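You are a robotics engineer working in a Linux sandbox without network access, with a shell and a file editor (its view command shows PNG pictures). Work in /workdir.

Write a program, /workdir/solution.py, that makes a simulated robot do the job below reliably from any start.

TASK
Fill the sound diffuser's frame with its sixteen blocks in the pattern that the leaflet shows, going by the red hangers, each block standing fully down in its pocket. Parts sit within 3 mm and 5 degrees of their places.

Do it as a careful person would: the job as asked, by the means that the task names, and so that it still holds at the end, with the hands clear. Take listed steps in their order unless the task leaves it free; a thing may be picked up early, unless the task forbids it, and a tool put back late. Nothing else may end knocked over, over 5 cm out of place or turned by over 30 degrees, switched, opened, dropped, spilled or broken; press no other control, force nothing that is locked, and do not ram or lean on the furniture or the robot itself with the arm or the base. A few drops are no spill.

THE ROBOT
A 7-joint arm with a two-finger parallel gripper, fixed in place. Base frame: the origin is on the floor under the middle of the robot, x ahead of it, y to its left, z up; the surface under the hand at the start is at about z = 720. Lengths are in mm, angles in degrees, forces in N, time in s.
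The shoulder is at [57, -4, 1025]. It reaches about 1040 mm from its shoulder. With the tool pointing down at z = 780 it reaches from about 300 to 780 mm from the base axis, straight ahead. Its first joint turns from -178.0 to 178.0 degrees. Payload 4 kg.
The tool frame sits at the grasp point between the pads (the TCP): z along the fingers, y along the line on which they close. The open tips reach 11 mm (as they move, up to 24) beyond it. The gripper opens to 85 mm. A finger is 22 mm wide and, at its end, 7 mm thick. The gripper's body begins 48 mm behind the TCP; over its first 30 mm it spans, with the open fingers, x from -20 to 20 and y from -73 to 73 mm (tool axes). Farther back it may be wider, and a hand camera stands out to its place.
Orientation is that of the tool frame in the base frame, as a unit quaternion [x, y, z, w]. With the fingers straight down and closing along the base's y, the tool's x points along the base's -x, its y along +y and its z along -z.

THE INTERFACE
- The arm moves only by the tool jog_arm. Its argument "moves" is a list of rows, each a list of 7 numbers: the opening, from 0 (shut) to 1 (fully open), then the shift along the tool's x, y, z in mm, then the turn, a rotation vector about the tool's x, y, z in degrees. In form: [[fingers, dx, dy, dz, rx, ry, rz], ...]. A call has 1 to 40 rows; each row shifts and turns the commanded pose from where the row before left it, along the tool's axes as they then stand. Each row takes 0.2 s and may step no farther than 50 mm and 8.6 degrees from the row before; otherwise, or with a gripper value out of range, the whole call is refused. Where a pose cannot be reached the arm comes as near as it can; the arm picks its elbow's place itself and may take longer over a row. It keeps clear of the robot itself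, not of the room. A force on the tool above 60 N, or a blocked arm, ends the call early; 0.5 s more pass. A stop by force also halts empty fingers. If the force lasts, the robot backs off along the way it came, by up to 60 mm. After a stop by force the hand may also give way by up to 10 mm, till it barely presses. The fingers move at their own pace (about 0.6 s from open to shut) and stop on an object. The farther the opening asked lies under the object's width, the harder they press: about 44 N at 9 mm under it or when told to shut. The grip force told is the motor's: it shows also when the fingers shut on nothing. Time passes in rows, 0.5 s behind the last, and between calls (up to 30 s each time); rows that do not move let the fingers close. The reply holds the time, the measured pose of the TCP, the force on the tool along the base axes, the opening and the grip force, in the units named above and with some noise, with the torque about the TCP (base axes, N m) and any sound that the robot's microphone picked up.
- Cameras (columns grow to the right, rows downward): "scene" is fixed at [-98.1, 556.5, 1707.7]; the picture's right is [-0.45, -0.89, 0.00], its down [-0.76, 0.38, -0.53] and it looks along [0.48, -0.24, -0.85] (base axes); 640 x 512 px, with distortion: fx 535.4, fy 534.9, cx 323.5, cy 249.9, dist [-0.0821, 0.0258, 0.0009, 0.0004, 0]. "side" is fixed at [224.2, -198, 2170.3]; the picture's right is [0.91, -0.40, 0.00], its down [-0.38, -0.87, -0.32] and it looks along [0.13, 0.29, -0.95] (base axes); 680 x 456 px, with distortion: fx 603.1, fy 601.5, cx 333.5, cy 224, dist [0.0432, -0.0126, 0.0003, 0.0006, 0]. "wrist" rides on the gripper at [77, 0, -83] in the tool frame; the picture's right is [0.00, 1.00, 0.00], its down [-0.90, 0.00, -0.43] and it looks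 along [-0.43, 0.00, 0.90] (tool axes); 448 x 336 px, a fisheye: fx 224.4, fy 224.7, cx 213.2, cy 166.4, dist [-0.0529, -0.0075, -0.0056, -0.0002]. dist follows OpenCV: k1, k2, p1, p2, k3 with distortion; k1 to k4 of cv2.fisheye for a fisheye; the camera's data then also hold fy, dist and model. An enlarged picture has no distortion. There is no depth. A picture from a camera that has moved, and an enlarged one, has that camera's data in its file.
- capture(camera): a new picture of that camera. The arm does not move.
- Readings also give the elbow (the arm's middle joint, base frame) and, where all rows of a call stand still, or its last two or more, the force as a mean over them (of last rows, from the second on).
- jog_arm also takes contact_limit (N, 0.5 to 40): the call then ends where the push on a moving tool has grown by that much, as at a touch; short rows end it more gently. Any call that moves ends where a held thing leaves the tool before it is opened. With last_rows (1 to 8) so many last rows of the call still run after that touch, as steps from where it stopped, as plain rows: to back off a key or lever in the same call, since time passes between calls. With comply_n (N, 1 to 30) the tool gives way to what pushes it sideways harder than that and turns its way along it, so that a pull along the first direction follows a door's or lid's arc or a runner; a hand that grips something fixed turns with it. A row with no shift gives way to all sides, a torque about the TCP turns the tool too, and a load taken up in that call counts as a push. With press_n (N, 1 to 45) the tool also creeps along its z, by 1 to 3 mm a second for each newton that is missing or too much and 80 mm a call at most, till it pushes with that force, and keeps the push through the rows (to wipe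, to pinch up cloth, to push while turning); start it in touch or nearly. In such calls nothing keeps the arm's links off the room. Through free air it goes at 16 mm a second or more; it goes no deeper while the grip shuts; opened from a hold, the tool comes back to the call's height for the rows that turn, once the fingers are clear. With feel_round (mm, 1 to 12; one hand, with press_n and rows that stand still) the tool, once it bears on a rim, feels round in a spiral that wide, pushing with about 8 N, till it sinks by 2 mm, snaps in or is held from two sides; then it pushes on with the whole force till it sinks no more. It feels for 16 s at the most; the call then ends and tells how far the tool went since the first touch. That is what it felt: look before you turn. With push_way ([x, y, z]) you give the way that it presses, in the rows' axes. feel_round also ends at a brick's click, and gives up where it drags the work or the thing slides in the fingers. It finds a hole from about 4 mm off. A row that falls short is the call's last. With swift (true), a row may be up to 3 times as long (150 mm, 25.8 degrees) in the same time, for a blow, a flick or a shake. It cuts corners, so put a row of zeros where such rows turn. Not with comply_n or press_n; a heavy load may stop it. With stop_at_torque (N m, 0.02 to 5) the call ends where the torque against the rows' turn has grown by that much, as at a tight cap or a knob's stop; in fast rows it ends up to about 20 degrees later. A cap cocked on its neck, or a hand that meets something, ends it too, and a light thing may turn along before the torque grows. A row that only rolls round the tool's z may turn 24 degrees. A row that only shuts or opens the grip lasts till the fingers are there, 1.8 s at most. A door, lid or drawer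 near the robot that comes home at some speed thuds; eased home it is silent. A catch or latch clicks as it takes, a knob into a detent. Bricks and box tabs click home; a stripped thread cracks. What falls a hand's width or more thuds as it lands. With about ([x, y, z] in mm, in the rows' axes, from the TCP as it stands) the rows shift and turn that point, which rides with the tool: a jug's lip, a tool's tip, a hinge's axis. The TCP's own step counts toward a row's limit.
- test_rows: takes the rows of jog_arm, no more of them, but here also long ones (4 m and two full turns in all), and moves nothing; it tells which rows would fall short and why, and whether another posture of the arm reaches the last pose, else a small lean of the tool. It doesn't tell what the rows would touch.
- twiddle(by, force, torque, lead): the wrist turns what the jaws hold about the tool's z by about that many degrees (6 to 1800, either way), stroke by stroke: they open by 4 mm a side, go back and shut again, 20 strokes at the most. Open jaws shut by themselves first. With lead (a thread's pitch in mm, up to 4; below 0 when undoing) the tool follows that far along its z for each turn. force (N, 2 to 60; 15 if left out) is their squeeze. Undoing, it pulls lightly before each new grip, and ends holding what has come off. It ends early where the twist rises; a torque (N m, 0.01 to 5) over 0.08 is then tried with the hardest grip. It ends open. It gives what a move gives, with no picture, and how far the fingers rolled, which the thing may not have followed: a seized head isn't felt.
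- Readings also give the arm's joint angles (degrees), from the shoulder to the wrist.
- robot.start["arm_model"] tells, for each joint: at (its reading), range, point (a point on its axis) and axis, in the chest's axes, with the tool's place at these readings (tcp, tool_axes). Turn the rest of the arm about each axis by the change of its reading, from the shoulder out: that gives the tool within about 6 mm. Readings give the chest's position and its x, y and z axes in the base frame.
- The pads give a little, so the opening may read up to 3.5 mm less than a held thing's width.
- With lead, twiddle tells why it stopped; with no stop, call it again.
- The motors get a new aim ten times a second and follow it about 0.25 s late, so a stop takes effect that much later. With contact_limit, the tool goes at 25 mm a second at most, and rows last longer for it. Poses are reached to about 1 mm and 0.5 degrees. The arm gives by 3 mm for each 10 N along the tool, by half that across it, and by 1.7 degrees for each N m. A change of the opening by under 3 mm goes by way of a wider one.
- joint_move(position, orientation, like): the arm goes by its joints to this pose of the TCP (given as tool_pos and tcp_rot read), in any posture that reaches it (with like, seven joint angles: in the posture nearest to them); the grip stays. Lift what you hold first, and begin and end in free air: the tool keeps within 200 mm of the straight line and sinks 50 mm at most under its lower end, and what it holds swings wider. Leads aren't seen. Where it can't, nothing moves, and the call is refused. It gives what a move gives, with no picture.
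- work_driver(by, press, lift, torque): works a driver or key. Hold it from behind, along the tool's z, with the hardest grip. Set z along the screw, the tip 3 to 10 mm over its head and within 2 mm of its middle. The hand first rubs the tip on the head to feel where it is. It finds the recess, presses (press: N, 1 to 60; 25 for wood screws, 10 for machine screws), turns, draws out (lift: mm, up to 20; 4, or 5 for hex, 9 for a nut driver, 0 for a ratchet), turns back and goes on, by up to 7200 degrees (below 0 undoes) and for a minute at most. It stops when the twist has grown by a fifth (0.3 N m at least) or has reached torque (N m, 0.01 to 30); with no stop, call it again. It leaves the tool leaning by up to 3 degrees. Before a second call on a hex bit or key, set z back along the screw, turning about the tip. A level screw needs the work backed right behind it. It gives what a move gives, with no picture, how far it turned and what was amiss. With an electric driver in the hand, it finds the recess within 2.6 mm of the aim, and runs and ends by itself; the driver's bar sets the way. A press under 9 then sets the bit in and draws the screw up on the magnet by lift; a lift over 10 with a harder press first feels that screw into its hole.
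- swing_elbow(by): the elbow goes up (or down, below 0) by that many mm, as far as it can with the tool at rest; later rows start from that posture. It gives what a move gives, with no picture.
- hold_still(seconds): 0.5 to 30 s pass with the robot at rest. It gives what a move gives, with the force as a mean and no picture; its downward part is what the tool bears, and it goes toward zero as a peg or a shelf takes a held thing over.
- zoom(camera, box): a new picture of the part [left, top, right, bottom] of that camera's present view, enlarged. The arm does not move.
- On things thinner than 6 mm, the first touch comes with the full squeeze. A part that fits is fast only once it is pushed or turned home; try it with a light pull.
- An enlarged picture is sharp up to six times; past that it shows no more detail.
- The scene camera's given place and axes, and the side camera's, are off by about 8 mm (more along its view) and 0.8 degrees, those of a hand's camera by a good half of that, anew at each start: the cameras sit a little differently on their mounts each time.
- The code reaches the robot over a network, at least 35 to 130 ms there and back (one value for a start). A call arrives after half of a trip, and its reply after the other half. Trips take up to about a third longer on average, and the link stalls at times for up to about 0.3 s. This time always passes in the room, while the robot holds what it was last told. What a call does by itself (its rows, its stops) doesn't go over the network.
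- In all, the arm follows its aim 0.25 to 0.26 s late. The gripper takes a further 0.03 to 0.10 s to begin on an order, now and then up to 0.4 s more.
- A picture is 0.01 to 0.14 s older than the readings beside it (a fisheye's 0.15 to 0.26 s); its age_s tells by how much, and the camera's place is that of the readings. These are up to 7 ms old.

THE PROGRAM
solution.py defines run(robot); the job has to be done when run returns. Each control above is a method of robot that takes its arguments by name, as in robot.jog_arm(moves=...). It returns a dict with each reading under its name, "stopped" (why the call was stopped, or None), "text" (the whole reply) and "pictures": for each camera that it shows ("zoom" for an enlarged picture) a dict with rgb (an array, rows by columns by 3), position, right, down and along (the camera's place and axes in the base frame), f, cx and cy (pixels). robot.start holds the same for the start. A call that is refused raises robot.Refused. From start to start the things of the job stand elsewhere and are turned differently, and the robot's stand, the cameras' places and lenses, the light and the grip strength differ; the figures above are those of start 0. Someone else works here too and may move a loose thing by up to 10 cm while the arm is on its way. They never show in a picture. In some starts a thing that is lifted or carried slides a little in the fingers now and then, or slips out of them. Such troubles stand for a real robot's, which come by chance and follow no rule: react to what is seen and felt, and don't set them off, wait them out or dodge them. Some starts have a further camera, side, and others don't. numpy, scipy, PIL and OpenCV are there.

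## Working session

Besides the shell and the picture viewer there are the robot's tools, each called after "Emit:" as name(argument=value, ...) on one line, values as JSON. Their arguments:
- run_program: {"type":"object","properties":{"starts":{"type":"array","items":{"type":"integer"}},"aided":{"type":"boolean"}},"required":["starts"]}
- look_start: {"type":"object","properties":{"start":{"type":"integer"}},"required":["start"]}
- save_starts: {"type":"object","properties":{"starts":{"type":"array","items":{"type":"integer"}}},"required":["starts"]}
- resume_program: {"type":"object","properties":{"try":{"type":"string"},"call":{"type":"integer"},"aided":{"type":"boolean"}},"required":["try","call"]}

Start 0 reads:
time: 0.0
tool_pos: [450.5, 92.8, 1075.4]
tcp_rot: [0.0, 1.0, 0.0, 0.0]
force: [-0.1, 0.3, 0.0]
wrist_torque: [0.02, 0.02, 0.0]
gripper_width: 85.0
grip_force: 0.2
joint angles: [-33.3, 27.4, -73.2, 85.3, 26.2, 86.5, 140.4]
elbow: [212.5, -112.9, 1400.3]
chest position: [0.1, -0.1, 1024.8]
chest axes: [[1.0, -0.0002, 0.0], [0.0002, 1.0, 0.0], [0.0, 0.0, 1.0]]
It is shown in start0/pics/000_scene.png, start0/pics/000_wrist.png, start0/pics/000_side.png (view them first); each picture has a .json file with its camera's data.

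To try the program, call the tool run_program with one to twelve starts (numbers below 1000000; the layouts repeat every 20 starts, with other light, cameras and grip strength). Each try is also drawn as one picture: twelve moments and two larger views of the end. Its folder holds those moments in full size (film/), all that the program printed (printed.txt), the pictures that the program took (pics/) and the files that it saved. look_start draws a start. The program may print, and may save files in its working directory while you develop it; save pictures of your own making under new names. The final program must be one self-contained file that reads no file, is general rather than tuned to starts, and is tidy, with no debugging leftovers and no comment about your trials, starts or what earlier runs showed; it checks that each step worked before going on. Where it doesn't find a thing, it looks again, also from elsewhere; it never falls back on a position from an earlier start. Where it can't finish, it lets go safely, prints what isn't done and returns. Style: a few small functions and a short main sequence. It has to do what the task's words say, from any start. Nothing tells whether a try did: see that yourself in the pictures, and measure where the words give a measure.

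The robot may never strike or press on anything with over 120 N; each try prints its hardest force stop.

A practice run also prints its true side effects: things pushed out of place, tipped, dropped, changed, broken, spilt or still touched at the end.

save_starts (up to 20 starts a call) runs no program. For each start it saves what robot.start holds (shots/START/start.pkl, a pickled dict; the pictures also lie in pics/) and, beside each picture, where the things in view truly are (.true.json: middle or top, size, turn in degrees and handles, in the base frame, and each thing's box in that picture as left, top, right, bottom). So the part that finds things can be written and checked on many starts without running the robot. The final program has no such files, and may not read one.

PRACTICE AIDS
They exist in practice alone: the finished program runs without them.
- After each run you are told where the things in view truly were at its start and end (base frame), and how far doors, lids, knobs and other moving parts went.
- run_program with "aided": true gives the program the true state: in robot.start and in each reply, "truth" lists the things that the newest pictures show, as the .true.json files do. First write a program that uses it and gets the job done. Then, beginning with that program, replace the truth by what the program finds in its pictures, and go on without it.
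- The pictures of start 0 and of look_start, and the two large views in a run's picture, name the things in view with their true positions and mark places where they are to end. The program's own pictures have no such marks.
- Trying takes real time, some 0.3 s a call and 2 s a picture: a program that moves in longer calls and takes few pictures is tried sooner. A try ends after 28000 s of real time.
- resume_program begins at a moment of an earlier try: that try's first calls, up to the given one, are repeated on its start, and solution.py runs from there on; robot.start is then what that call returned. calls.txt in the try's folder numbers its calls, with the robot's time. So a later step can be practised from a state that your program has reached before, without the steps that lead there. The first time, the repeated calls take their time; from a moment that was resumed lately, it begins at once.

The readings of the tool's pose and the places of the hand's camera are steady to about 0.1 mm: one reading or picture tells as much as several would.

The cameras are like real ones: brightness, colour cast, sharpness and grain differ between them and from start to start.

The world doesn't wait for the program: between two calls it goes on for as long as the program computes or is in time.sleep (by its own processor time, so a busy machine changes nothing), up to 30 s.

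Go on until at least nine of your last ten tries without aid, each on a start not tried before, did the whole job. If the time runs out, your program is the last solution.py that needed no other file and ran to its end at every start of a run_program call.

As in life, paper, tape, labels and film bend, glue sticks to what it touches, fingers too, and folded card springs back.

```bash
cd /workdir; ls -laR . | head -50; cat start0/pics/*.json; nproc; python3 -c "import cv2, scipy, numpy; print(cv2.__version__, scipy.__version__, numpy.__version__)"
```

```text
.:
total 16
drwxr-xr-x  4 agent agent 4096 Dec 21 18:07 .
drwxr-xr-x 22 root  root  4096 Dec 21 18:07 ..
drwxr-xr-x  2 agent agent 4096 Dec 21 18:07 pics
drwxr-xr-x  3 agent agent 4096 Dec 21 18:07 start0

./pics:
total 8
drwxr-xr-x 2 agent agent 4096 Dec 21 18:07 .
drwxr-xr-x 4 agent agent 4096 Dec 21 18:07 ..

./start0:
total 12
drwxr-xr-x 3 agent agent 4096 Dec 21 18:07 .
drwxr-xr-x 4 agent agent 4096 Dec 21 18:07 ..
drwxr-xr-x 2 agent agent 4096 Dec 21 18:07 pics

./start0/pics:
total 1132
drwxr-xr-x 2 agent agent   4096 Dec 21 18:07 .
drwxr-xr-x 3 agent agent   4096 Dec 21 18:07 ..
-rw-r--r-- 1 agent agent    272 Jan  1  1970 000_scene.json
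-rw-r--r-- 1 agent agent 455805 Jan  1  1970 000_scene.png
-rw-r--r-- 1 agent agent    274 Jan  1  1970 000_side.json
-rw-r--r-- 1 agent agent 444688 Jan  1  1970 000_side.png
-rw-r--r-- 1 agent agent    270 Jan  1  1970 000_wrist.json
-rw-r--r-- 1 agent agent 231178 Jan  1  1970 000_wrist.png
{"position": [-98.1, 556.5, 1707.7], "right": [-0.448, -0.894, 0.0], "down": [-0.756, 0.3788, -0.5338], "along": [0.4772, -0.2392, -0.8456], "f": 535.4, "cx": 323.5, "cy": 249.9, "fy": 534.9, "dist": [-0.0821, 0.0258, 0.0009, 0.0004, 0], "model": "radial", "age_s": 0.035}{"position": [224.2, -198.0, 2170.3], "right": [0.9145, -0.4047, 0.0], "down": [-0.3835, -0.8667, -0.319], "along": [0.1291, 0.2917, -0.9477], "f": 603.1, "cx": 333.5, "cy": 224.0, "fy": 601.5, "dist": [0.0432, -0.0126, 0.0003, 0.0006, 0], "model": "radial", "age_s": 0.061}{"position": [374.6, 92.7, 1158.5], "right": [0.0005, 1.0, -0.0], "down": [0.9026, -0.0004, 0.4305], "along": [0.4305, -0.0003, -0.9026], "f": 224.4, "cx": 213.2, "cy": 166.4, "fy": 224.7, "dist": [-0.0529, -0.0075, -0.0056, -0.0002], "model": "fisheye", "age_s": 0.193}2
4.12.0 1.16.1 2.3.5
```

View /workdir/start0/pics/000_scene.png

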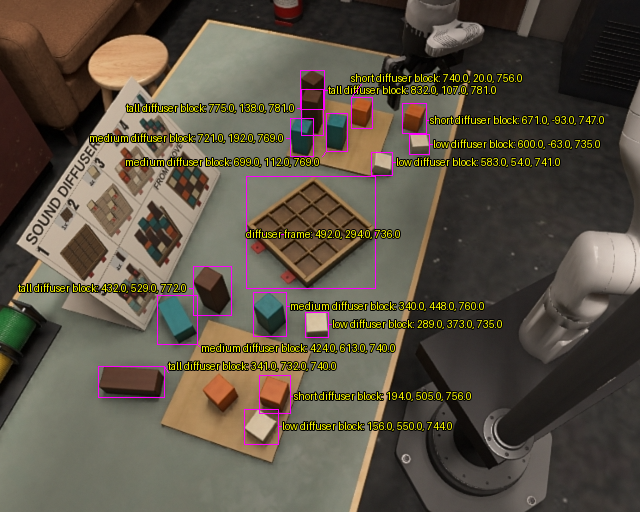

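View /workdir/start0/pics/000_wrist.png

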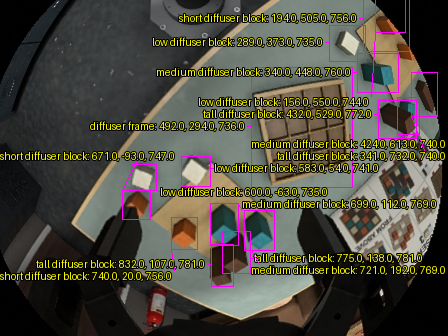

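View /workdir/start0/pics/000_side.png

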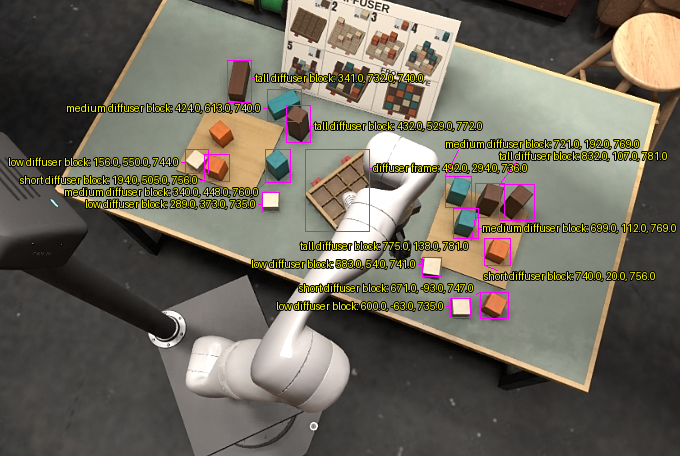

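Emit:
save_starts(starts=[0,1,2,3,4,5,6,7,8,9,10,11,12,13,14,15,16,17,18,19])

```text
shots/0: start.pkl, pics/000_scene.true.json, pics/000_wrist.true.json, pics/000_side.true.json
shots/1: start.pkl, pics/000_scene.true.json, pics/000_wrist.true.json, pics/000_side.true.json
shots/2: start.pkl, pics/000_scene.true.json, pics/000_wrist.true.json, pics/000_side.true.json
shots/3: start.pkl, pics/000_scene.true.json, pics/000_wrist.true.json, pics/000_side.true.json
shots/4: start.pkl, pics/000_scene.true.json, pics/000_wrist.true.json, pics/000_side.true.json
shots/5: start.pkl, pics/000_scene.true.json, pics/000_wrist.true.json, pics/000_side.true.json
shots/6: start.pkl, pics/000_scene.true.json, pics/000_wrist.true.json, pics/000_side.true.json
shots/7: start.pkl, pics/000_scene.true.json, pics/000_wrist.true.json, pics/000_side.true.json
shots/8: start.pkl, pics/000_scene.true.json, pics/000_wrist.true.json, pics/000_side.true.json
shots/9: start.pkl, pics/000_scene.true.json, pics/000_wrist.true.json, pics/000_side.true.json
shots/10: start.pkl, pics/000_scene.true.json, pics/000_wrist.true.json, pics/000_side.true.json
shots/11: start.pkl, pics/000_scene.true.json, pics/000_wrist.true.json, pics/000_side.true.json
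shots/12: start.pkl, pics/000_scene.true.json, pics/000_wrist.true.json, pics/000_side.true.json
shots/13: start.pkl, pics/000_scene.true.json, pics/000_wrist.true.json, pics/000_side.true.json
shots/14: start.pkl, pics/000_scene.true.json, pics/000_wrist.true.json, pics/000_side.true.json
shots/15: start.pkl, pics/000_scene.true.json, pics/000_wrist.true.json, pics/000_side.true.json
shots/16: start.pkl, pics/000_scene.true.json, pics/000_wrist.true.json, pics/000_side.true.json
shots/17: start.pkl, pics/000_scene.true.json, pics/000_wrist.true.json, pics/000_side.true.json
shots/18: start.pkl, pics/000_scene.true.json, pics/000_wrist.true.json, pics/000_side.true.json
shots/19: start.pkl, pics/000_scene.true.json, pics/000_wrist.true.json, pics/000_side.true.json
```

```bash
cd /workdir; ls shots/0 shots/0/pics; cat shots/0/pics/000_scene.true.json; python3 -c "
import pickle
d=pickle.load(open('shots/0/start.pkl','rb'))
for k,v in d.items():
    if k=='pictures':
        for c,p in v.items():
            print(c,{a:(b.shape if hasattr(b,'shape') and a=='rgb' else b) for a,b in p.items()})
    else: print(k,repr(v))
"; free -g
```

```text
shots/0:
pics
start.pkl

shots/0/pics:
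000_scene.json
000_scene.png
000_scene.true.json
000_side.json
000_side.png
000_side.true.json
000_wrist.json
000_wrist.png
000_wrist.true.json
{"time_s": 0.0, "things": [{"name": "diffuser frame", "centre": [492.0, 294.0, 736.0], "size": [196.0, 218.0, 32.0], "yaw": -165.0, "tilt": 0, "foot_top_z": [720.0, 752.0], "box": [246, 176, 375, 288]}, {"name": "low diffuser block", "centre": [600.0, -63.0, 735.0], "size": [40.0, 40.0, 30.0], "yaw": -24.0, "tilt": 0, "foot_top_z": [720.0, 750.0], "box": [409, 134, 429, 154]}, {"name": "medium diffuser block", "centre": [699.0, 112.0, 769.0], "size": [40.0, 40.0, 80.0], "yaw": 48.0, "tilt": 0, "foot_top_z": [729.0, 809.0], "box": [326, 113, 347, 151]}, {"name": "short diffuser block", "centre": [671.0, -93.0, 747.0], "size": [40.0, 40.0, 55.0], "yaw": 126.0, "tilt": 0, "foot_top_z": [720.0, 775.0], "box": [402, 103, 426, 133]}, {"name": "tall diffuser block", "centre": [832.0, 107.0, 781.0], "size": [40.0, 40.0, 105.0], "yaw": 113.0, "tilt": 0, "foot_top_z": [729.0, 834.0], "box": [300, 70, 324, 109]}, {"name": "tall diffuser block", "centre": [775.0, 138.0, 781.0], "size": [40.0, 40.0, 105.0], "yaw": -43.0, "tilt": 0, "foot_top_z": [729.0, 834.0], "box": [301, 89, 323, 135]}, {"name": "short diffuser block", "centre": [740.0, 20.0, 756.0], "size": [40.0, 40.0, 55.0], "yaw": 131.0, "tilt": 0, "foot_top_z": [729.0, 784.0], "box": [351, 97, 372, 128]}, {"name": "medium diffuser block", "centre": [721.0, 192.0, 769.0], "size": [40.0, 40.0, 80.0], "yaw": -44.0, "tilt": 0, "foot_top_z": [729.0, 809.0], "box": [290, 118, 313, 156]}, {"name": "low diffuser block", "centre": [583.0, 54.0, 741.0], "size": [40.0, 40.0, 30.0], "yaw": -34.0, "tilt": 18, "foot_top_z": [720.0, 762.0], "box": [371, 152, 392, 175]}, {"name": "short diffuser block",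 "centre": [194.0, 505.0, 756.0], "size": [40.0, 40.0, 55.0], "yaw": -47.0, "tilt": 0, "foot_top_z": [729.0, 784.0], "box": [259, 375, 290, 413]}, {"name": "tall diffuser block", "centre": [432.0, 529.0, 772.0], "size": [40.0, 40.0, 105.0], "yaw": 123.0, "tilt": 0, "foot_top_z": [720.0, 825.0], "box": [193, 266, 231, 315]}, {"name": "low diffuser block", "centre": [289.0, 373.0, 735.0], "size": [40.0, 40.0, 30.0], "yaw": -24.0, "tilt": 0, "foot_top_z": [720.0, 750.0], "box": [305, 312, 328, 337]}, {"name": "medium diffuser block", "centre": [340.0, 448.0, 760.0], "size": [40.0, 40.0, 80.0], "yaw": 108.0, "tilt": 0, "foot_top_z": [720.0, 800.0], "box": [253, 292, 286, 336]}, {"name": "medium diffuser block", "centre": [424.0, 613.0, 740.0], "size": [40.0, 40.0, 80.0], "yaw": -84.0, "tilt": 90, "foot_top_z": [720.0, 760.0], "box": [157, 295, 197, 344]}, {"name": "low diffuser block", "centre": [156.0, 550.0, 744.0], "size": [40.0, 40.0, 30.0], "yaw": 29.0, "tilt": 0, "foot_top_z": [729.0, 759.0], "box": [244, 409, 278, 444]}, {"name": "tall diffuser block", "centre": [341.0, 732.0, 740.0], "size": [40.0, 40.0, 105.0], "yaw": -32.0, "tilt": 90, "foot_top_z": [720.0, 760.0], "box": [98, 366, 164, 397]}]}stopped None
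text 'time: 0.0\ntool_pos: [450.5, 92.8, 1075.4]\ntcp_rot: [0.0, 1.0, 0.0, 0.0]\nforce: [-0.1, 0.3, 0.0]\nwrist_torque: [0.02, 0.02, 0.0]\ngripper_width: 85.0\ngrip_force: 0.2\njoint angles: [-33.3, 27.4, -73.2, 85.3, 26.2, 86.5, 140.4]\nelbow: [212.5, -112.9, 1400.3]\nchest position: [0.1, -0.1, 1024.8]\nchest axes: [[1.0, -0.0002, 0.0], [0.0002, 1.0, 0.0], [0.0, 0.0, 1.0]]'
time 0.0
tool_pos [450.5, 92.8, 1075.4]
tcp_rot [0.0, 1.0, 0.0, 0.0]
force [-0.1, 0.3, 0.0]
wrist_torque [0.02, 0.02, 0.0]
gripper_width 85.0
grip_force 0.2
joint angles [-33.3, 27.4, -73.2, 85.3, 26.2, 86.5, 140.4]
elbow [212.5, -112.9, 1400.3]
chest position [0.1, -0.1, 1024.8]
chest axes [[1.0, -0.0002, 0.0], [0.0002, 1.0, 0.0], [0.0, 0.0, 1.0]]
scene {'position': array([ -98.1,  556.5, 1707.7]), 'right': array([-0.448, -0.894,  0.   ]), 'down': array([-0.756 ,  0.3788, -0.5338]), 'along': array([ 0.4772, -0.2392, -0.8456]), 'f': 535.4, 'cx': 323.5, 'cy': 249.9, 'fy': 534.9, 'dist': array([-0.0821,  0.0258,  0.0009,  0.0004,  0.    ]), 'model': 'radial', 'age_s': 0.035, 'rgb': (512, 640, 3)}
wrist {'position': array([ 374.6,   92.7, 1158.5]), 'right': array([ 5.e-04,  1.e+00, -0.e+00]), 'down': array([ 9.026e-01, -4.000e-04,  4.305e-01]), 'along': array([ 4.305e-01, -3.000e-04, -9.026e-01]), 'f': 224.4, 'cx': 213.2, 'cy': 166.4, 'fy': 224.7, 'dist': array([-0.0529, -0.0075, -0.0056, -0.0002]), 'model': 'fisheye', 'age_s': 0.193, 'rgb': (336, 448, 3)}
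side {'position': array([ 224.2, -198. , 2170.3]), 'right': array([ 0.9145, -0.4047,  0.    ]), 'down': array([-0.3835, -0.8667, -0.319 ]), 'along': array([ 0.1291,  0.2917, -0.9477]), 'f': 603.1, 'cx': 333.5, 'cy': 224.0, 'fy': 601.5, 'dist': array([ 0.0432, -0.0126,  0.0003,  0.0006,  0.    ]), 'model': 'radial', 'age_s': 0.061, 'rgb': (456, 680, 3)}
arm_model {'at': [-33.28, 27.45, -73.18, 85.29, 26.24, 86.54, 140.37], 'range': [[-175.0, 175.0], [-126.0, 126.0], [-175.0, 175.0], [2.0, 145.0], [-175.0, 175.0], [-117.0, 117.0], [-175.0, 175.0]], 'point': [[60.0, 0.0, -128.4], [57.0, -4.5, 0.0], [134.6, -63.0, 186.7], [212.2, -111.7, 376.2], [369.0, 25.4, 366.5], [450.3, 93.0, 360.2], [450.3, 93.1, 192.7]], 'axis': [[0.0, 0.0, 1.0], [0.5487, 0.836, 0.0], [-0.3854, 0.2529, -0.8874], [-0.5514, 0.708, 0.4412], [-0.7691, -0.6363, 0.06], [-0.6375, 0.7705, -0.0001], [-0.0004, -0.0002, 1.0]], 'slides': [False, False, False, False, False, False, False], 'tcp': [450.3, 93.1, 50.7], 'tool_axes': [[-1.0, 0.0004, -0.0004], [0.0004, 1.0, 0.0002], [0.0004, 0.0002, -1.0]]}
               total        used        free      shared  buff/cache   available
Mem:               3           0           3           0           0           3
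Swap:              0           0           0
```

```bash
cd /workdir; python3 -c "
import pickle,json,glob
import numpy as np,cv2
for s in range(20):
    d=pickle.load(open(f'shots/{s}/start.pkl','rb'))
    print('==',s,d['tool_pos'],d['tcp_rot'],d['joint angles'],list(d['pictures']), d['chest position'])
    seen={}
    for f in glob.glob(f'shots/{s}/pics/*.true.json'):
        for t in json.load(open(f))['things']:
            seen[(t['name'],tuple(t['centre']))]=t
    print(len(seen))
    for k,t in sorted(seen.items()):
        if 'block' not in t['name'] or t['tilt']>0: print('   ',t['name'],t['centre'],t['size'],t['yaw'],t['tilt'],t['foot_top_z'], round(np.hypot(*t['centre'][:2])))
    print('   radii',sorted(int(np.hypot(*t['centre'][:2])) for t in seen.values()))
for g in range(5):
    ims=[pickle.load(open(f'shots/{s}/start.pkl','rb'))['pictures']['scene']['rgb'] for s in range(4*g,4*g+4)]
    print([i.shape for i in ims])
    ims=[cv2.resize(i,(800,640)) for i in ims]
    cv2.imwrite(f'pics/sc{g}.png',np.vstack([np.hstack(ims[:2]),np.hstack(ims[2:])])[:,:,::-1])
"
```

```text
== 0 [450.5, 92.8, 1075.4] [0.0, 1.0, 0.0, 0.0] [-33.3, 27.4, -73.2, 85.3, 26.2, 86.5, 140.4] ['scene', 'wrist', 'side'] [0.1, -0.1, 1024.8]
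16
    diffuser frame [492.0, 294.0, 736.0] [196.0, 218.0, 32.0] -165.0 0 [720.0, 752.0] 573
    low diffuser block [583.0, 54.0, 741.0] [40.0, 40.0, 30.0] -34.0 18 [720.0, 762.0] 585
    medium diffuser block [424.0, 613.0, 740.0] [40.0, 40.0, 80.0] -84.0 90 [720.0, 760.0] 745
    tall diffuser block [341.0, 732.0, 740.0] [40.0, 40.0, 105.0] -32.0 90 [720.0, 760.0] 808
   radii [471, 540, 562, 571, 573, 585, 603, 677, 682, 707, 740, 745, 746, 787, 807, 838]
== 1 [484.9, -218.6, 1065.3] [0.0, 1.0, 0.0, 0.001] [-3.1, 25.6, 39.6, 74.7, -16.0, 85.2, -138.8] ['scene', 'wrist', 'side'] [-0.1, -0.0, 1024.8]
16
    diffuser frame [418.0, -130.0, 736.0] [196.0, 218.0, 32.0] -69.0 0 [720.0, 752.0] 438
    low diffuser block [372.0, 98.0, 740.0] [40.0, 40.0, 30.0] 90.0 18 [720.0, 761.0] 385
    medium diffuser block [429.0, 46.0, 740.0] [40.0, 40.0, 80.0] -111.0 90 [720.0, 760.0] 431
    short diffuser block [308.0, -510.0, 740.0] [40.0, 40.0, 55.0] -82.0 90 [720.0, 760.0] 596
   radii [384, 429, 431, 437, 513, 584, 595, 617, 624, 647, 652, 662, 705, 720, 750, 794]
== 2 [19.8, 459.2, 987.1] [0.0, 1.0, 0.0, 0.0] [94.1, 23.6, -1.2, 87.7, 0.5, 68.7, 84.7] ['scene', 'wrist', 'side'] [-0.1, 0.0, 1024.8]
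16
    diffuser frame [417.0, 368.0, 736.0] [196.0, 218.0, 32.0] 139.0 0 [720.0, 752.0] 556
    low diffuser block [241.0, 522.0, 741.0] [40.0, 40.0, 30.0] 153.0 15 [720.0, 762.0] 575
    low diffuser block [490.0, 140.0, 740.0] [40.0, 40.0, 30.0] 54.0 19 [720.0, 761.0] 510
    medium diffuser block [585.0, 330.0, 740.0] [40.0, 40.0, 80.0] -53.0 90 [720.0, 760.0] 672
    tall diffuser block [767.0, 284.0, 740.0] [40.0, 40.0, 105.0] 50.0 90 [720.0, 760.0] 818
   radii [509, 555, 556, 574, 578, 611, 632, 671, 694, 696, 718, 740, 784, 787, 817, 833]
== 3 [458.2, 39.7, 1069.8] [0.0, 1.0, 0.0, 0.0] [-41.2, 27.4, -73.0, 86.3, 26.2, 85.5, 148.0] ['scene', 'wrist', 'side'] [0.1, -0.1, 1024.9]
16
    diffuser frame [450.0, -40.0, 736.0] [196.0, 218.0, 32.0] 49.0 0 [720.0, 752.0] 452
    low diffuser block [395.0, 211.0, 740.0] [40.0, 40.0, 30.0] 81.0 16 [720.0, 760.0] 448
    medium diffuser block [503.0, 159.0, 740.0] [40.0, 40.0, 80.0] 164.0 90 [720.0, 760.0] 528
    medium diffuser block [634.0, -191.0, 740.0] [40.0, 40.0, 80.0] -6.0 90 [720.0, 760.0] 662
   radii [447, 451, 470, 527, 575, 582, 609, 613, 620, 630, 653, 662, 701, 765, 813, 835]
== 4 [211.3, -408.2, 1044.6] [0.0, 1.0, 0.0, 0.0] [-68.7, 17.8, 1.6, 85.2, -0.5, 76.9, -109.7] ['scene', 'wrist', 'side'] [0.2, -0.2, 1024.8]
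16
    diffuser frame [406.0, -187.0, 736.0] [196.0, 218.0, 32.0] 171.0 0 [720.0, 752.0] 447
    medium diffuser block [455.0, -349.0, 740.0] [40.0, 40.0, 80.0] 50.0 90 [720.0, 760.0] 573
    medium diffuser block [638.0, 186.0, 740.0] [40.0, 40.0, 80.0] 52.0 90 [720.0, 760.0] 665
    tall diffuser block [632.0, 8.0, 740.0] [40.0, 40.0, 105.0] 39.0 90 [720.0, 760.0] 632
   radii [409, 428, 446, 464, 479, 573, 594, 624, 632, 660, 664, 669, 706, 745, 755, 882]
== 5 [437.3, -322.4, 987.2] [0.0, 1.0, 0.0, 0.0] [-33.1, 28.1, 12.2, 80.7, -6.0, 71.8, -134.3] ['scene', 'wrist', 'side'] [0.1, -0.1, 1024.8]
16
    diffuser frame [520.0, -85.0, 736.0] [196.0, 218.0, 32.0] -76.0 0 [720.0, 752.0] 527
    low diffuser block [497.0, 151.0, 741.0] [40.0, 40.0, 30.0] -23.0 17 [720.0, 763.0] 519
    low diffuser block [501.0, -284.0, 742.0] [40.0, 40.0, 30.0] 62.0 18 [719.0, 765.0] 576
   radii [478, 519, 526, 575, 585, 604, 653, 655, 687, 742, 752, 761, 773, 839, 847, 921]
== 6 [408.8, 258.9, 1057.6] [0.0, 1.0, 0.0, 0.0] [22.4, 18.7, -19.8, 82.9, 6.4, 79.4, 137.5] ['scene', 'wrist', 'side'] [0.0, 0.1, 1024.9]
16
    diffuser frame [441.0, -132.0, 736.0] [196.0, 218.0, 32.0] -154.0 0 [720.0, 752.0] 460
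    medium diffuser block [582.0, -345.0, 740.0] [40.0, 40.0, 80.0] 39.0 90 [720.0, 760.0] 677
   radii [422, 460, 475, 507, 528, 544, 559, 615, 627, 646, 676, 689, 743, 765, 812, 861]
== 7 [415.0, 197.9, 1014.3] [0.0, 1.0, 0.0, 0.0] [1.5, 19.2, -37.3, 93.7, 12.1, 71.2, 138.9] ['scene', 'wrist', 'side'] [-0.1, -0.1, 1024.8]
16
    diffuser frame [418.0, -25.0, 736.0] [196.0, 218.0, 32.0] 42.0 0 [720.0, 752.0] 419
    low diffuser block [417.0, -239.0, 741.0] [40.0, 40.0, 30.0] -100.0 18 [720.0, 761.0] 481
    tall diffuser block [643.0, 142.0, 740.0] [40.0, 40.0, 105.0] 19.0 90 [720.0, 760.0] 658
    tall diffuser block [687.0, 402.0, 740.0] [40.0, 40.0, 105.0] -86.0 90 [720.0, 760.0] 796
   radii [418, 480, 487, 550, 559, 559, 564, 585, 595, 656, 658, 662, 733, 742, 795, 844]
== 8 [235.1, -417.5, 995.4] [0.0, 1.0, 0.0, 0.0] [-66.7, 22.0, 1.0, 88.5, -0.4, 69.5, -112.2] ['scene', 'wrist', 'side'] [-0.0, 0.0, 1024.8]
16
    diffuser frame [459.0, -163.0, 736.0] [196.0, 218.0, 32.0] 107.0 0 [720.0, 752.0] 487
    medium diffuser block [504.0, 16.0, 740.0] [40.0, 40.0, 80.0] 58.0 90 [720.0, 760.0] 504
   radii [404, 453, 476, 487, 504, 558, 610, 639, 653, 656, 663, 670, 703, 715, 826, 842]
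== 9 [459.7, 4.3, 1021.5] [0.0, 1.0, 0.0, 0.0] [54.8, 38.6, 93.9, 96.6, -38.6, 87.3, -137.7] ['scene', 'wrist', 'side'] [0.0, -0.0, 1024.7]
16
    diffuser frame [407.0, -57.0, 736.0] [196.0, 218.0, 32.0] 75.0 0 [720.0, 752.0] 411
    low diffuser block [334.0, -306.0, 739.0] [40.0, 40.0, 30.0] -75.0 14 [720.0, 759.0] 453
    low diffuser block [352.0, 198.0, 741.0] [40.0, 40.0, 30.0] 102.0 14 [720.0, 762.0] 404
    tall diffuser block [647.0, 204.0, 740.0] [40.0, 40.0, 105.0] 169.0 90 [720.0, 760.0] 678
   radii [403, 410, 452, 475, 498, 548, 549, 559, 567, 601, 632, 644, 660, 678, 711, 787]
== 10 [541.3, 47.1, 1010.9] [0.0, 1.0, 0.0, 0.0] [-24.8, 35.0, -53.6, 78.8, 28.0, 79.9, 151.4] ['scene', 'wrist', 'side'] [0.0, -0.0, 1024.8]
16
    diffuser frame [448.0, -102.0, 736.0] [196.0, 218.0, 32.0] 21.0 0 [720.0, 752.0] 459
   radii [428, 459, 502, 524, 555, 599, 659, 670, 677, 693, 711, 728, 730, 765, 794, 811]
== 11 [447.4, -308.9, 985.2] [0.0, 1.0, 0.0, 0.0] [-30.4, 28.1, 13.2, 81.2, -6.5, 71.4, -135.8] ['scene', 'wrist', 'side'] [0.0, 0.1, 1024.9]
16
    diffuser frame [511.0, -71.0, 736.0] [196.0, 218.0, 32.0] 82.0 0 [720.0, 752.0] 516
   radii [408, 485, 508, 515, 551, 557, 560, 596, 646, 673, 678, 693, 702, 706, 742, 794]
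== 12 [450.2, 95.0, 1074.4] [0.0, 1.0, 0.0, 0.0] [-26.0, 20.6, -56.4, 85.6, 17.2, 83.0, 149.2] ['scene', 'wrist', 'side'] [-0.1, 0.1, 1024.8]
16
    diffuser frame [485.0, -39.0, 736.0] [196.0, 218.0, 32.0] -99.0 0 [720.0, 752.0] 487
    low diffuser block [395.0, 356.0, 740.0] [40.0, 40.0, 30.0] -31.0 13 [720.0, 761.0] 532
    medium diffuser block [558.0, -221.0, 740.0] [40.0, 40.0, 80.0] 9.0 90 [720.0, 760.0] 600
    tall diffuser block [601.0, 449.0, 740.0] [40.0, 40.0, 105.0] 85.0 90 [720.0, 760.0] 750
   radii [349, 452, 486, 497, 511, 531, 540, 574, 600, 601, 606, 694, 704, 749, 750, 848]
== 13 [459.9, -0.8, 1049.3] [0.0, 1.0, 0.0, 0.0] [54.5, 35.9, 93.9, 92.7, -35.8, 90.1, -139.8] ['scene', 'wrist', 'side'] [-0.1, 0.0, 1024.9]
16
    diffuser frame [497.0, -6.0, 736.0] [196.0, 218.0, 32.0] 90.0 0 [720.0, 752.0] 497
    short diffuser block [390.0, 327.0, 752.0] [40.0, 40.0, 55.0] 108.0 19 [720.0, 785.0] 509
    tall diffuser block [679.0, 298.0, 748.0] [40.0, 40.0, 105.0] -69.0 90 [720.0, 776.0] 742
   radii [421, 452, 497, 508, 512, 539, 540, 554, 568, 640, 649, 651, 691, 732, 741, 747]
== 14 [458.1, 39.5, 1060.3] [0.0, 1.0, 0.0, 0.0] [-37.4, 23.1, -62.5, 87.9, 20.6, 81.5, 153.7] ['scene', 'wrist', 'side'] [0.0, 0.0, 1024.9]
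16
    diffuser frame [478.0, 288.0, 736.0] [196.0, 218.0, 32.0] 141.0 0 [720.0, 752.0] 558
    medium diffuser block [378.0, 452.0, 740.0] [40.0, 40.0, 80.0] -123.0 90 [720.0, 760.0] 589
    tall diffuser block [849.0, 213.0, 740.0] [40.0, 40.0, 105.0] 57.0 90 [720.0, 760.0] 875
    tall diffuser block [910.0, 26.0, 740.0] [40.0, 40.0, 105.0] 56.0 90 [720.0, 760.0] 910
   radii [429, 518, 521, 558, 588, 589, 602, 641, 653, 684, 689, 730, 747, 787, 875, 910]
== 15 [237.0, 418.0, 1048.0] [0.0, 1.0, 0.0, 0.0] [66.8, 20.3, -0.2, 81.1, 0.1, 78.6, 113.1] ['scene', 'wrist', 'side'] [-0.0, -0.0, 1024.9]
16
    diffuser frame [379.0, 318.0, 736.0] [196.0, 218.0, 32.0] -173.0 0 [720.0, 752.0] 495
    low diffuser block [498.0, 123.0, 740.0] [40.0, 40.0, 30.0] 175.0 12 [720.0, 761.0] 513
    medium diffuser block [671.0, 328.0, 764.0] [40.0, 40.0, 80.0] 20.0 15 [720.0, 807.0] 747
    short diffuser block [656.0, -19.0, 752.0] [40.0, 40.0, 55.0] 108.0 16 [720.0, 784.0] 656
    tall diffuser block [362.0, 573.0, 740.0] [40.0, 40.0, 105.0] -128.0 90 [720.0, 760.0] 678
   radii [461, 494, 512, 529, 544, 548, 615, 656, 667, 677, 703, 725, 746, 748, 750, 946]
== 16 [475.6, 262.9, 1047.7] [0.0, 1.0, 0.0, 0.0] [21.9, 26.6, -17.1, 72.7, 7.6, 81.7, 141.7] ['scene', 'wrist', 'side'] [0.1, 0.1, 1024.8]
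16
    diffuser frame [412.0, 25.0, 736.0] [196.0, 218.0, 32.0] -77.0 0 [720.0, 752.0] 413
    low diffuser block [401.0, -237.0, 741.0] [40.0, 40.0, 30.0] 134.0 14 [720.0, 762.0] 466
    low diffuser block [429.0, 188.0, 740.0] [40.0, 40.0, 30.0] -28.0 16 [720.0, 760.0] 468
    low diffuser block [448.0, 438.0, 741.0] [40.0, 40.0, 30.0] 97.0 21 [720.0, 763.0] 627
   radii [412, 465, 468, 509, 542, 579, 592, 626, 644, 680, 681, 707, 739, 775, 796, 873]
== 17 [471.4, -270.5, 1029.8] [0.0, 1.0, 0.0, 0.0] [-15.1, 27.4, 30.3, 76.5, -13.6, 79.7, -135.1] ['scene', 'wrist', 'side'] [0.1, -0.0, 1024.8]
16
    diffuser frame [405.0, 25.0, 736.0] [196.0, 218.0, 32.0] -6.0 0 [720.0, 752.0] 406
    medium diffuser block [622.0, -212.0, 740.0] [40.0, 40.0, 80.0] -41.0 90 [720.0, 760.0] 657
    tall diffuser block [606.0, 123.0, 740.0] [40.0, 40.0, 105.0] 15.0 90 [720.0, 760.0] 618
    tall diffuser block [640.0, -396.0, 740.0] [40.0, 40.0, 105.0] 54.0 90 [720.0, 760.0] 753
   radii [405, 427, 437, 453, 486, 529, 533, 541, 576, 618, 634, 643, 657, 707, 752, 769]
== 18 [417.7, 154.3, 1048.9] [0.0, 1.0, 0.0, 0.0] [-21.7, 22.3, -63.7, 91.4, 20.3, 79.0, 135.8] ['scene', 'wrist', 'side'] [-0.1, -0.1, 1024.8]
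16
    diffuser frame [506.0, 35.0, 736.0] [196.0, 218.0, 32.0] 29.0 0 [720.0, 752.0] 507
    low diffuser block [407.0, -181.0, 740.0] [40.0, 40.0, 30.0] -151.0 20 [720.0, 761.0] 445
    short diffuser block [363.0, -378.0, 740.0] [40.0, 40.0, 55.0] -12.0 90 [720.0, 760.0] 524
    tall diffuser block [593.0, -487.0, 740.0] [40.0, 40.0, 105.0] -38.0 90 [720.0, 760.0] 767
   radii [442, 445, 507, 509, 524, 565, 611, 629, 644, 674, 684, 708, 718, 767, 788, 793]
== 19 [510.9, 35.8, 970.2] [0.0, 1.0, 0.0, 0.0] [-34.0, 39.2, -66.6, 89.9, 36.8, 75.5, 142.6] ['scene', 'wrist', 'side'] [0.1, -0.1, 1024.9]
16
    diffuser frame [390.0, -119.0, 736.0] [196.0, 218.0, 32.0] -98.0 0 [720.0, 752.0] 408
    low diffuser block [374.0, -319.0, 739.0] [40.0, 40.0, 30.0] -166.0 15 [720.0, 759.0] 492
    short diffuser block [405.0, -579.0, 752.0] [40.0, 40.0, 55.0] 78.0 19 [720.0, 785.0] 707
    tall diffuser block [491.0, 33.0, 740.0] [40.0, 40.0, 105.0] -152.0 90 [720.0, 760.0] 492
    tall diffuser block [662.0, -448.0, 740.0] [40.0, 40.0, 105.0] 138.0 90 [720.0, 760.0] 799
   radii [280, 405, 407, 408, 445, 491, 492, 566, 582, 608, 610, 705, 706, 731, 799, 846]
[(512, 640, 3), (512, 640, 3), (512, 640, 3), (512, 640, 3)]
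[(512, 640, 3), (512, 640, 3), (512, 640, 3), (512, 640, 3)]
[(512, 640, 3), (512, 640, 3), (512, 640, 3), (512, 640, 3)]
[(512, 640, 3), (512, 640, 3), (512, 640, 3), (512, 640, 3)]
[(512, 640, 3), (512, 640, 3), (512, 640, 3), (512, 640, 3)]
```

View /workdir/pics/sc0.png

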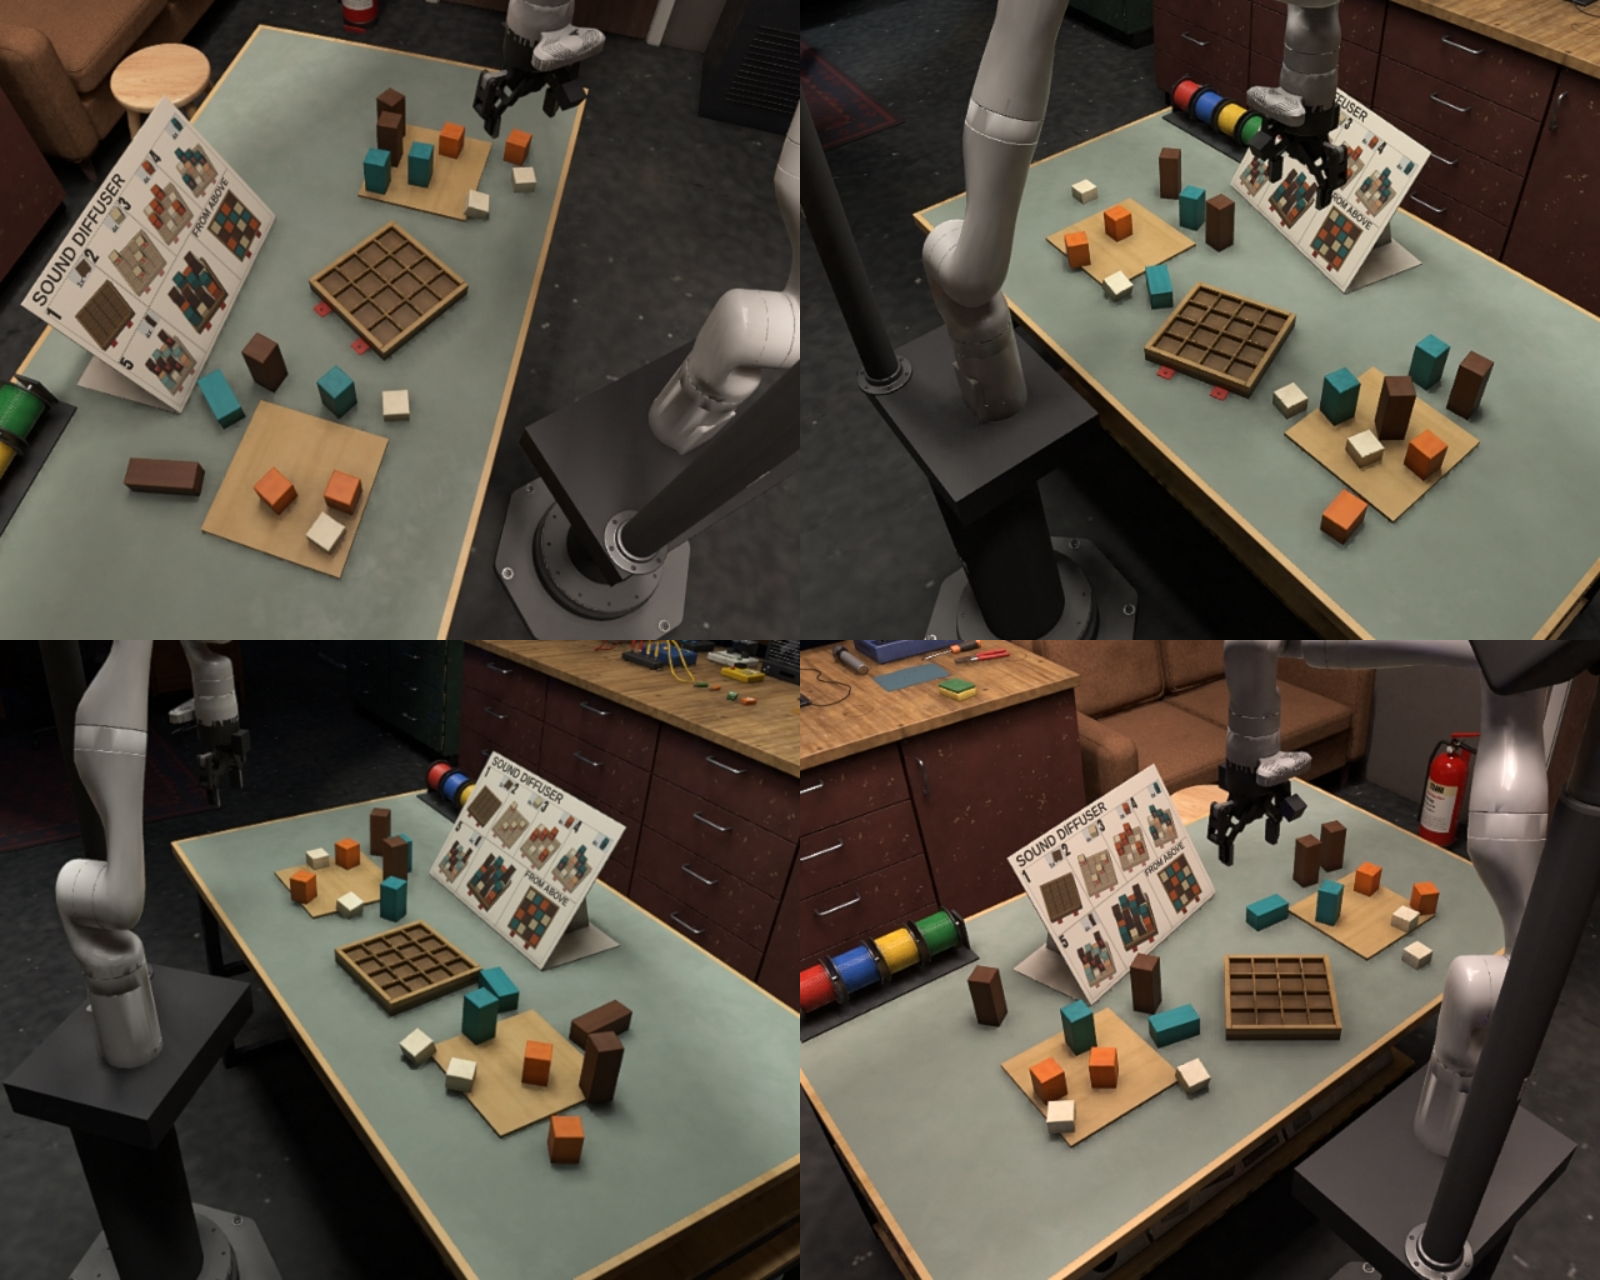

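View /workdir/pics/sc1.png

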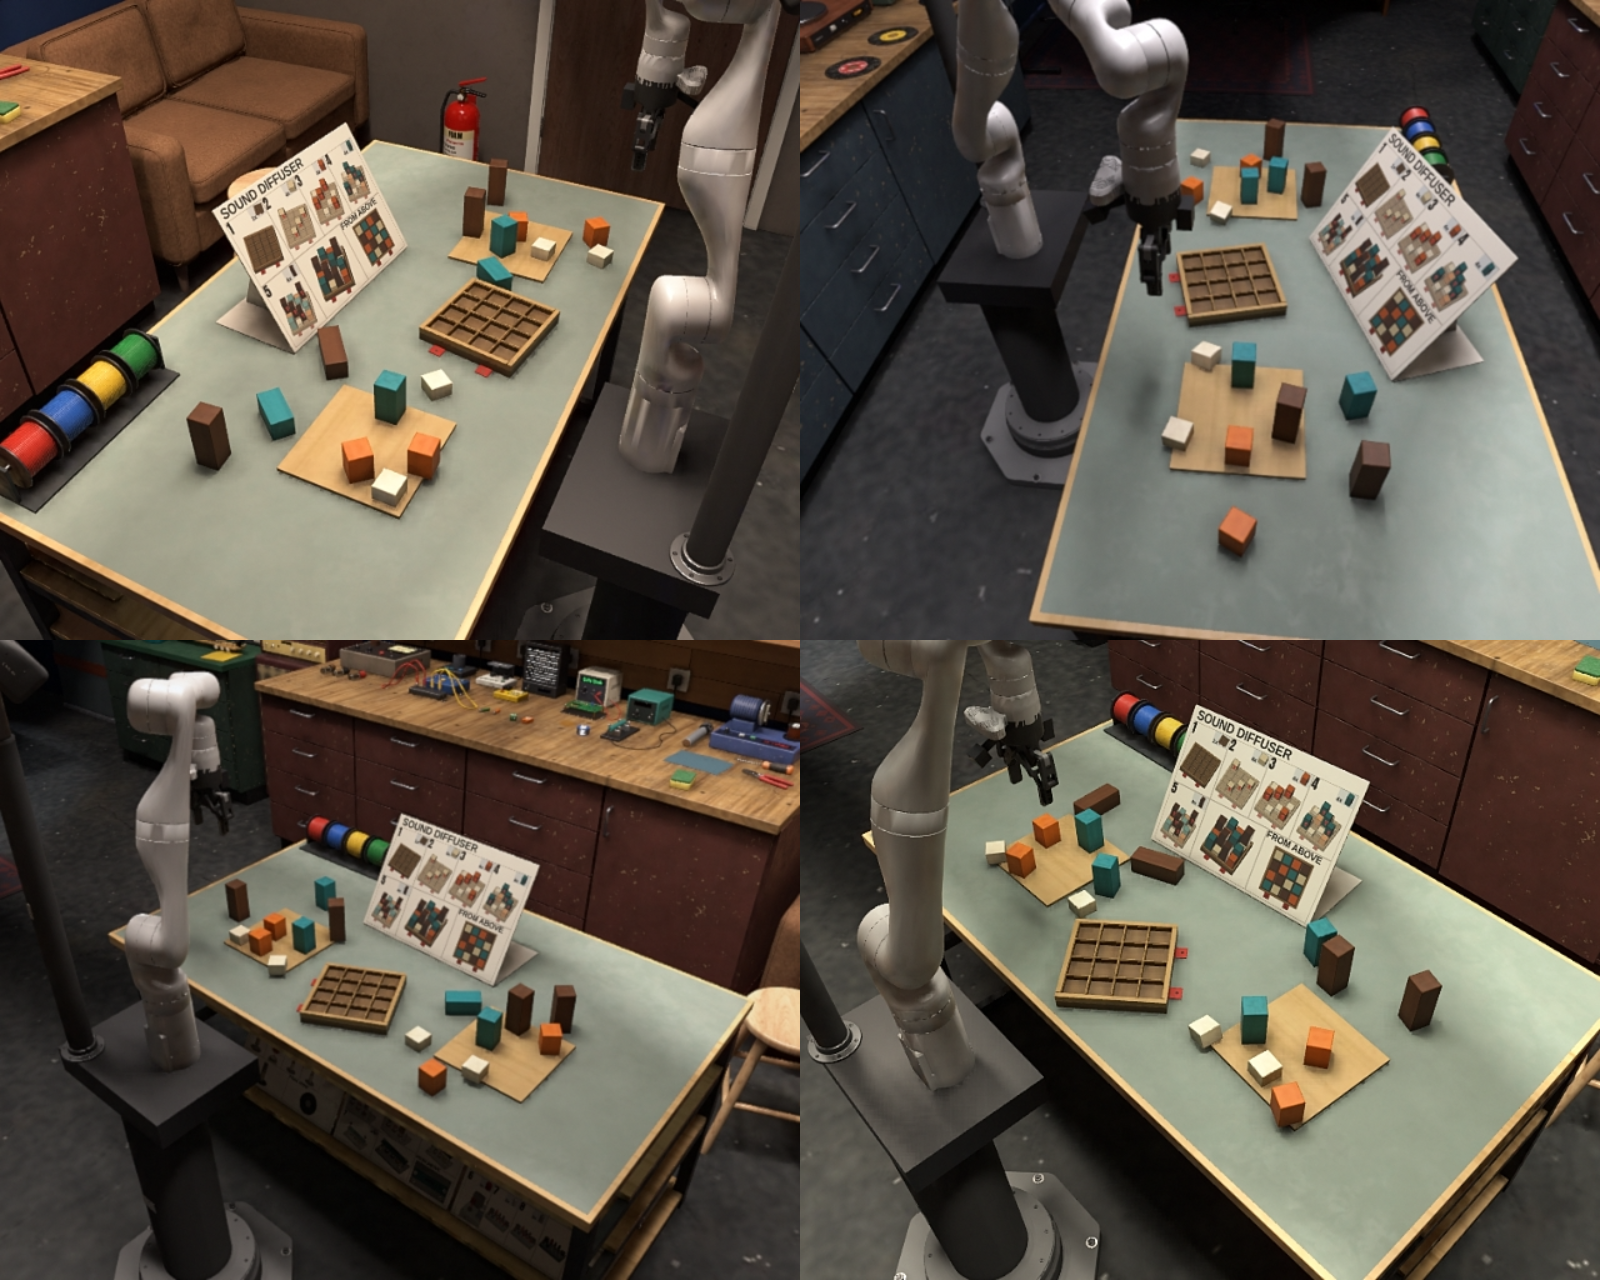

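View /workdir/pics/sc3.png

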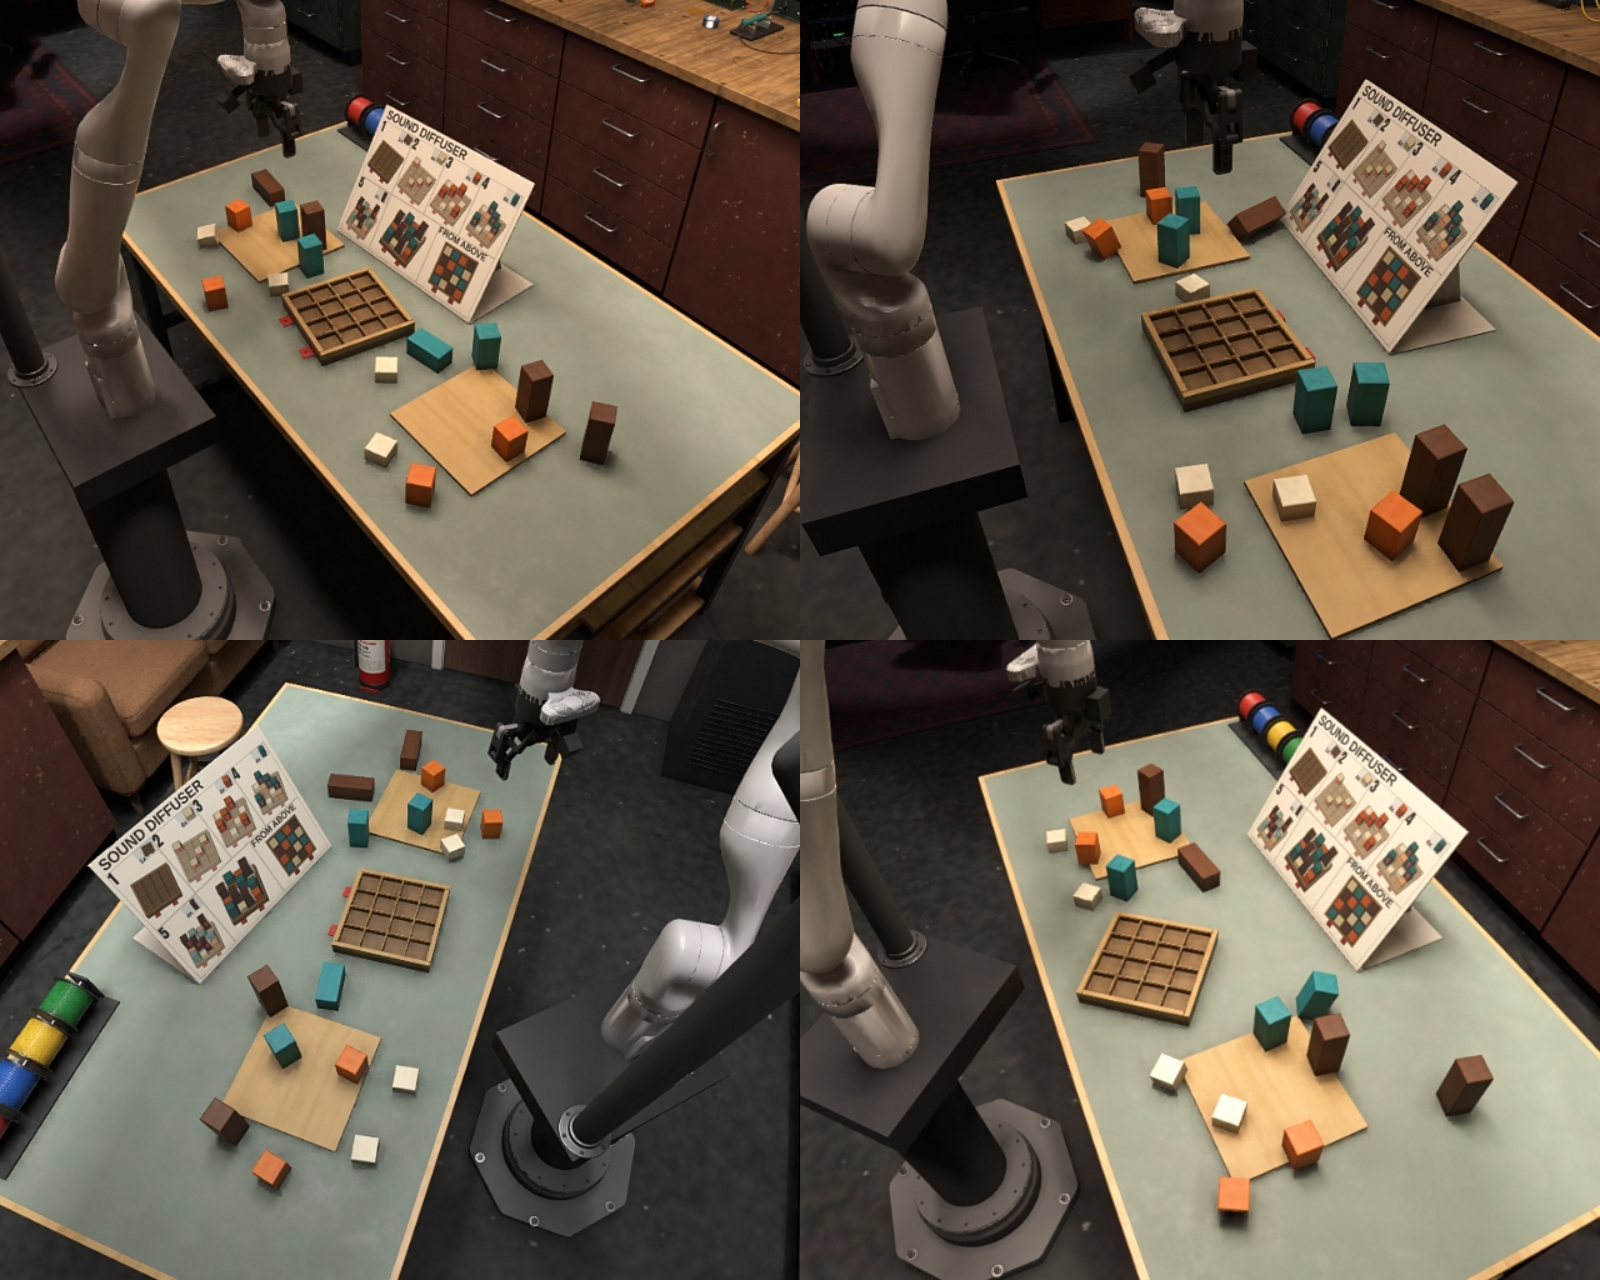

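```bash
cd /workdir; cat > solution.py <<'EOF'
import numpy as np, time, pickle
from scipy.spatial.transform import Rotation as Ro

def show(tag, r):
    print('==', tag); print(r['text']); print(list(r.keys()), {k:(v['rgb'].shape) for k,v in r.get('pictures',{}).items()})

def run(robot):
    print(robot.start.get('truth'))
    print([m for m in dir(robot) if not m.startswith('_')])
    r = robot.zoom(camera='scene', box=[10,70,230,340]); show('zoom', r)
    print({k:v for k,v in r['pictures']['zoom'].items() if k!='rgb'})
    r = robot.joint_move(position=[492,294,900], orientation=[0,1,0,0]); show('jm', r)
    r = robot.capture(camera='wrist'); show('cap', r)
    r = robot.zoom(camera='wrist', box=[110,30,320,240]); show('zoomw', r)
    print({k:v for k,v in r['pictures']['zoom'].items() if k!='rgb'})
    r = robot.jog_arm(moves=[[0.47,0,0,20,0,0,0]]*3); show('jog', r)
    r = robot.capture(camera='wrist'); show('cap', r)
    r = robot.zoom(camera='wrist', box=[150,100,280,230]); show('zoomw', r)
    r = robot.zoom(camera='wrist', box=[0,0,448,336]); show('zoomw', r)
    print({k:v for k,v in r['pictures']['zoom'].items() if k!='rgb'})
    r = robot.test_rows(moves=[[0.47,-400,0,0,0,0,0]]); show('test', r)
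    print(r)
EOF
```

```text
(no output)
```

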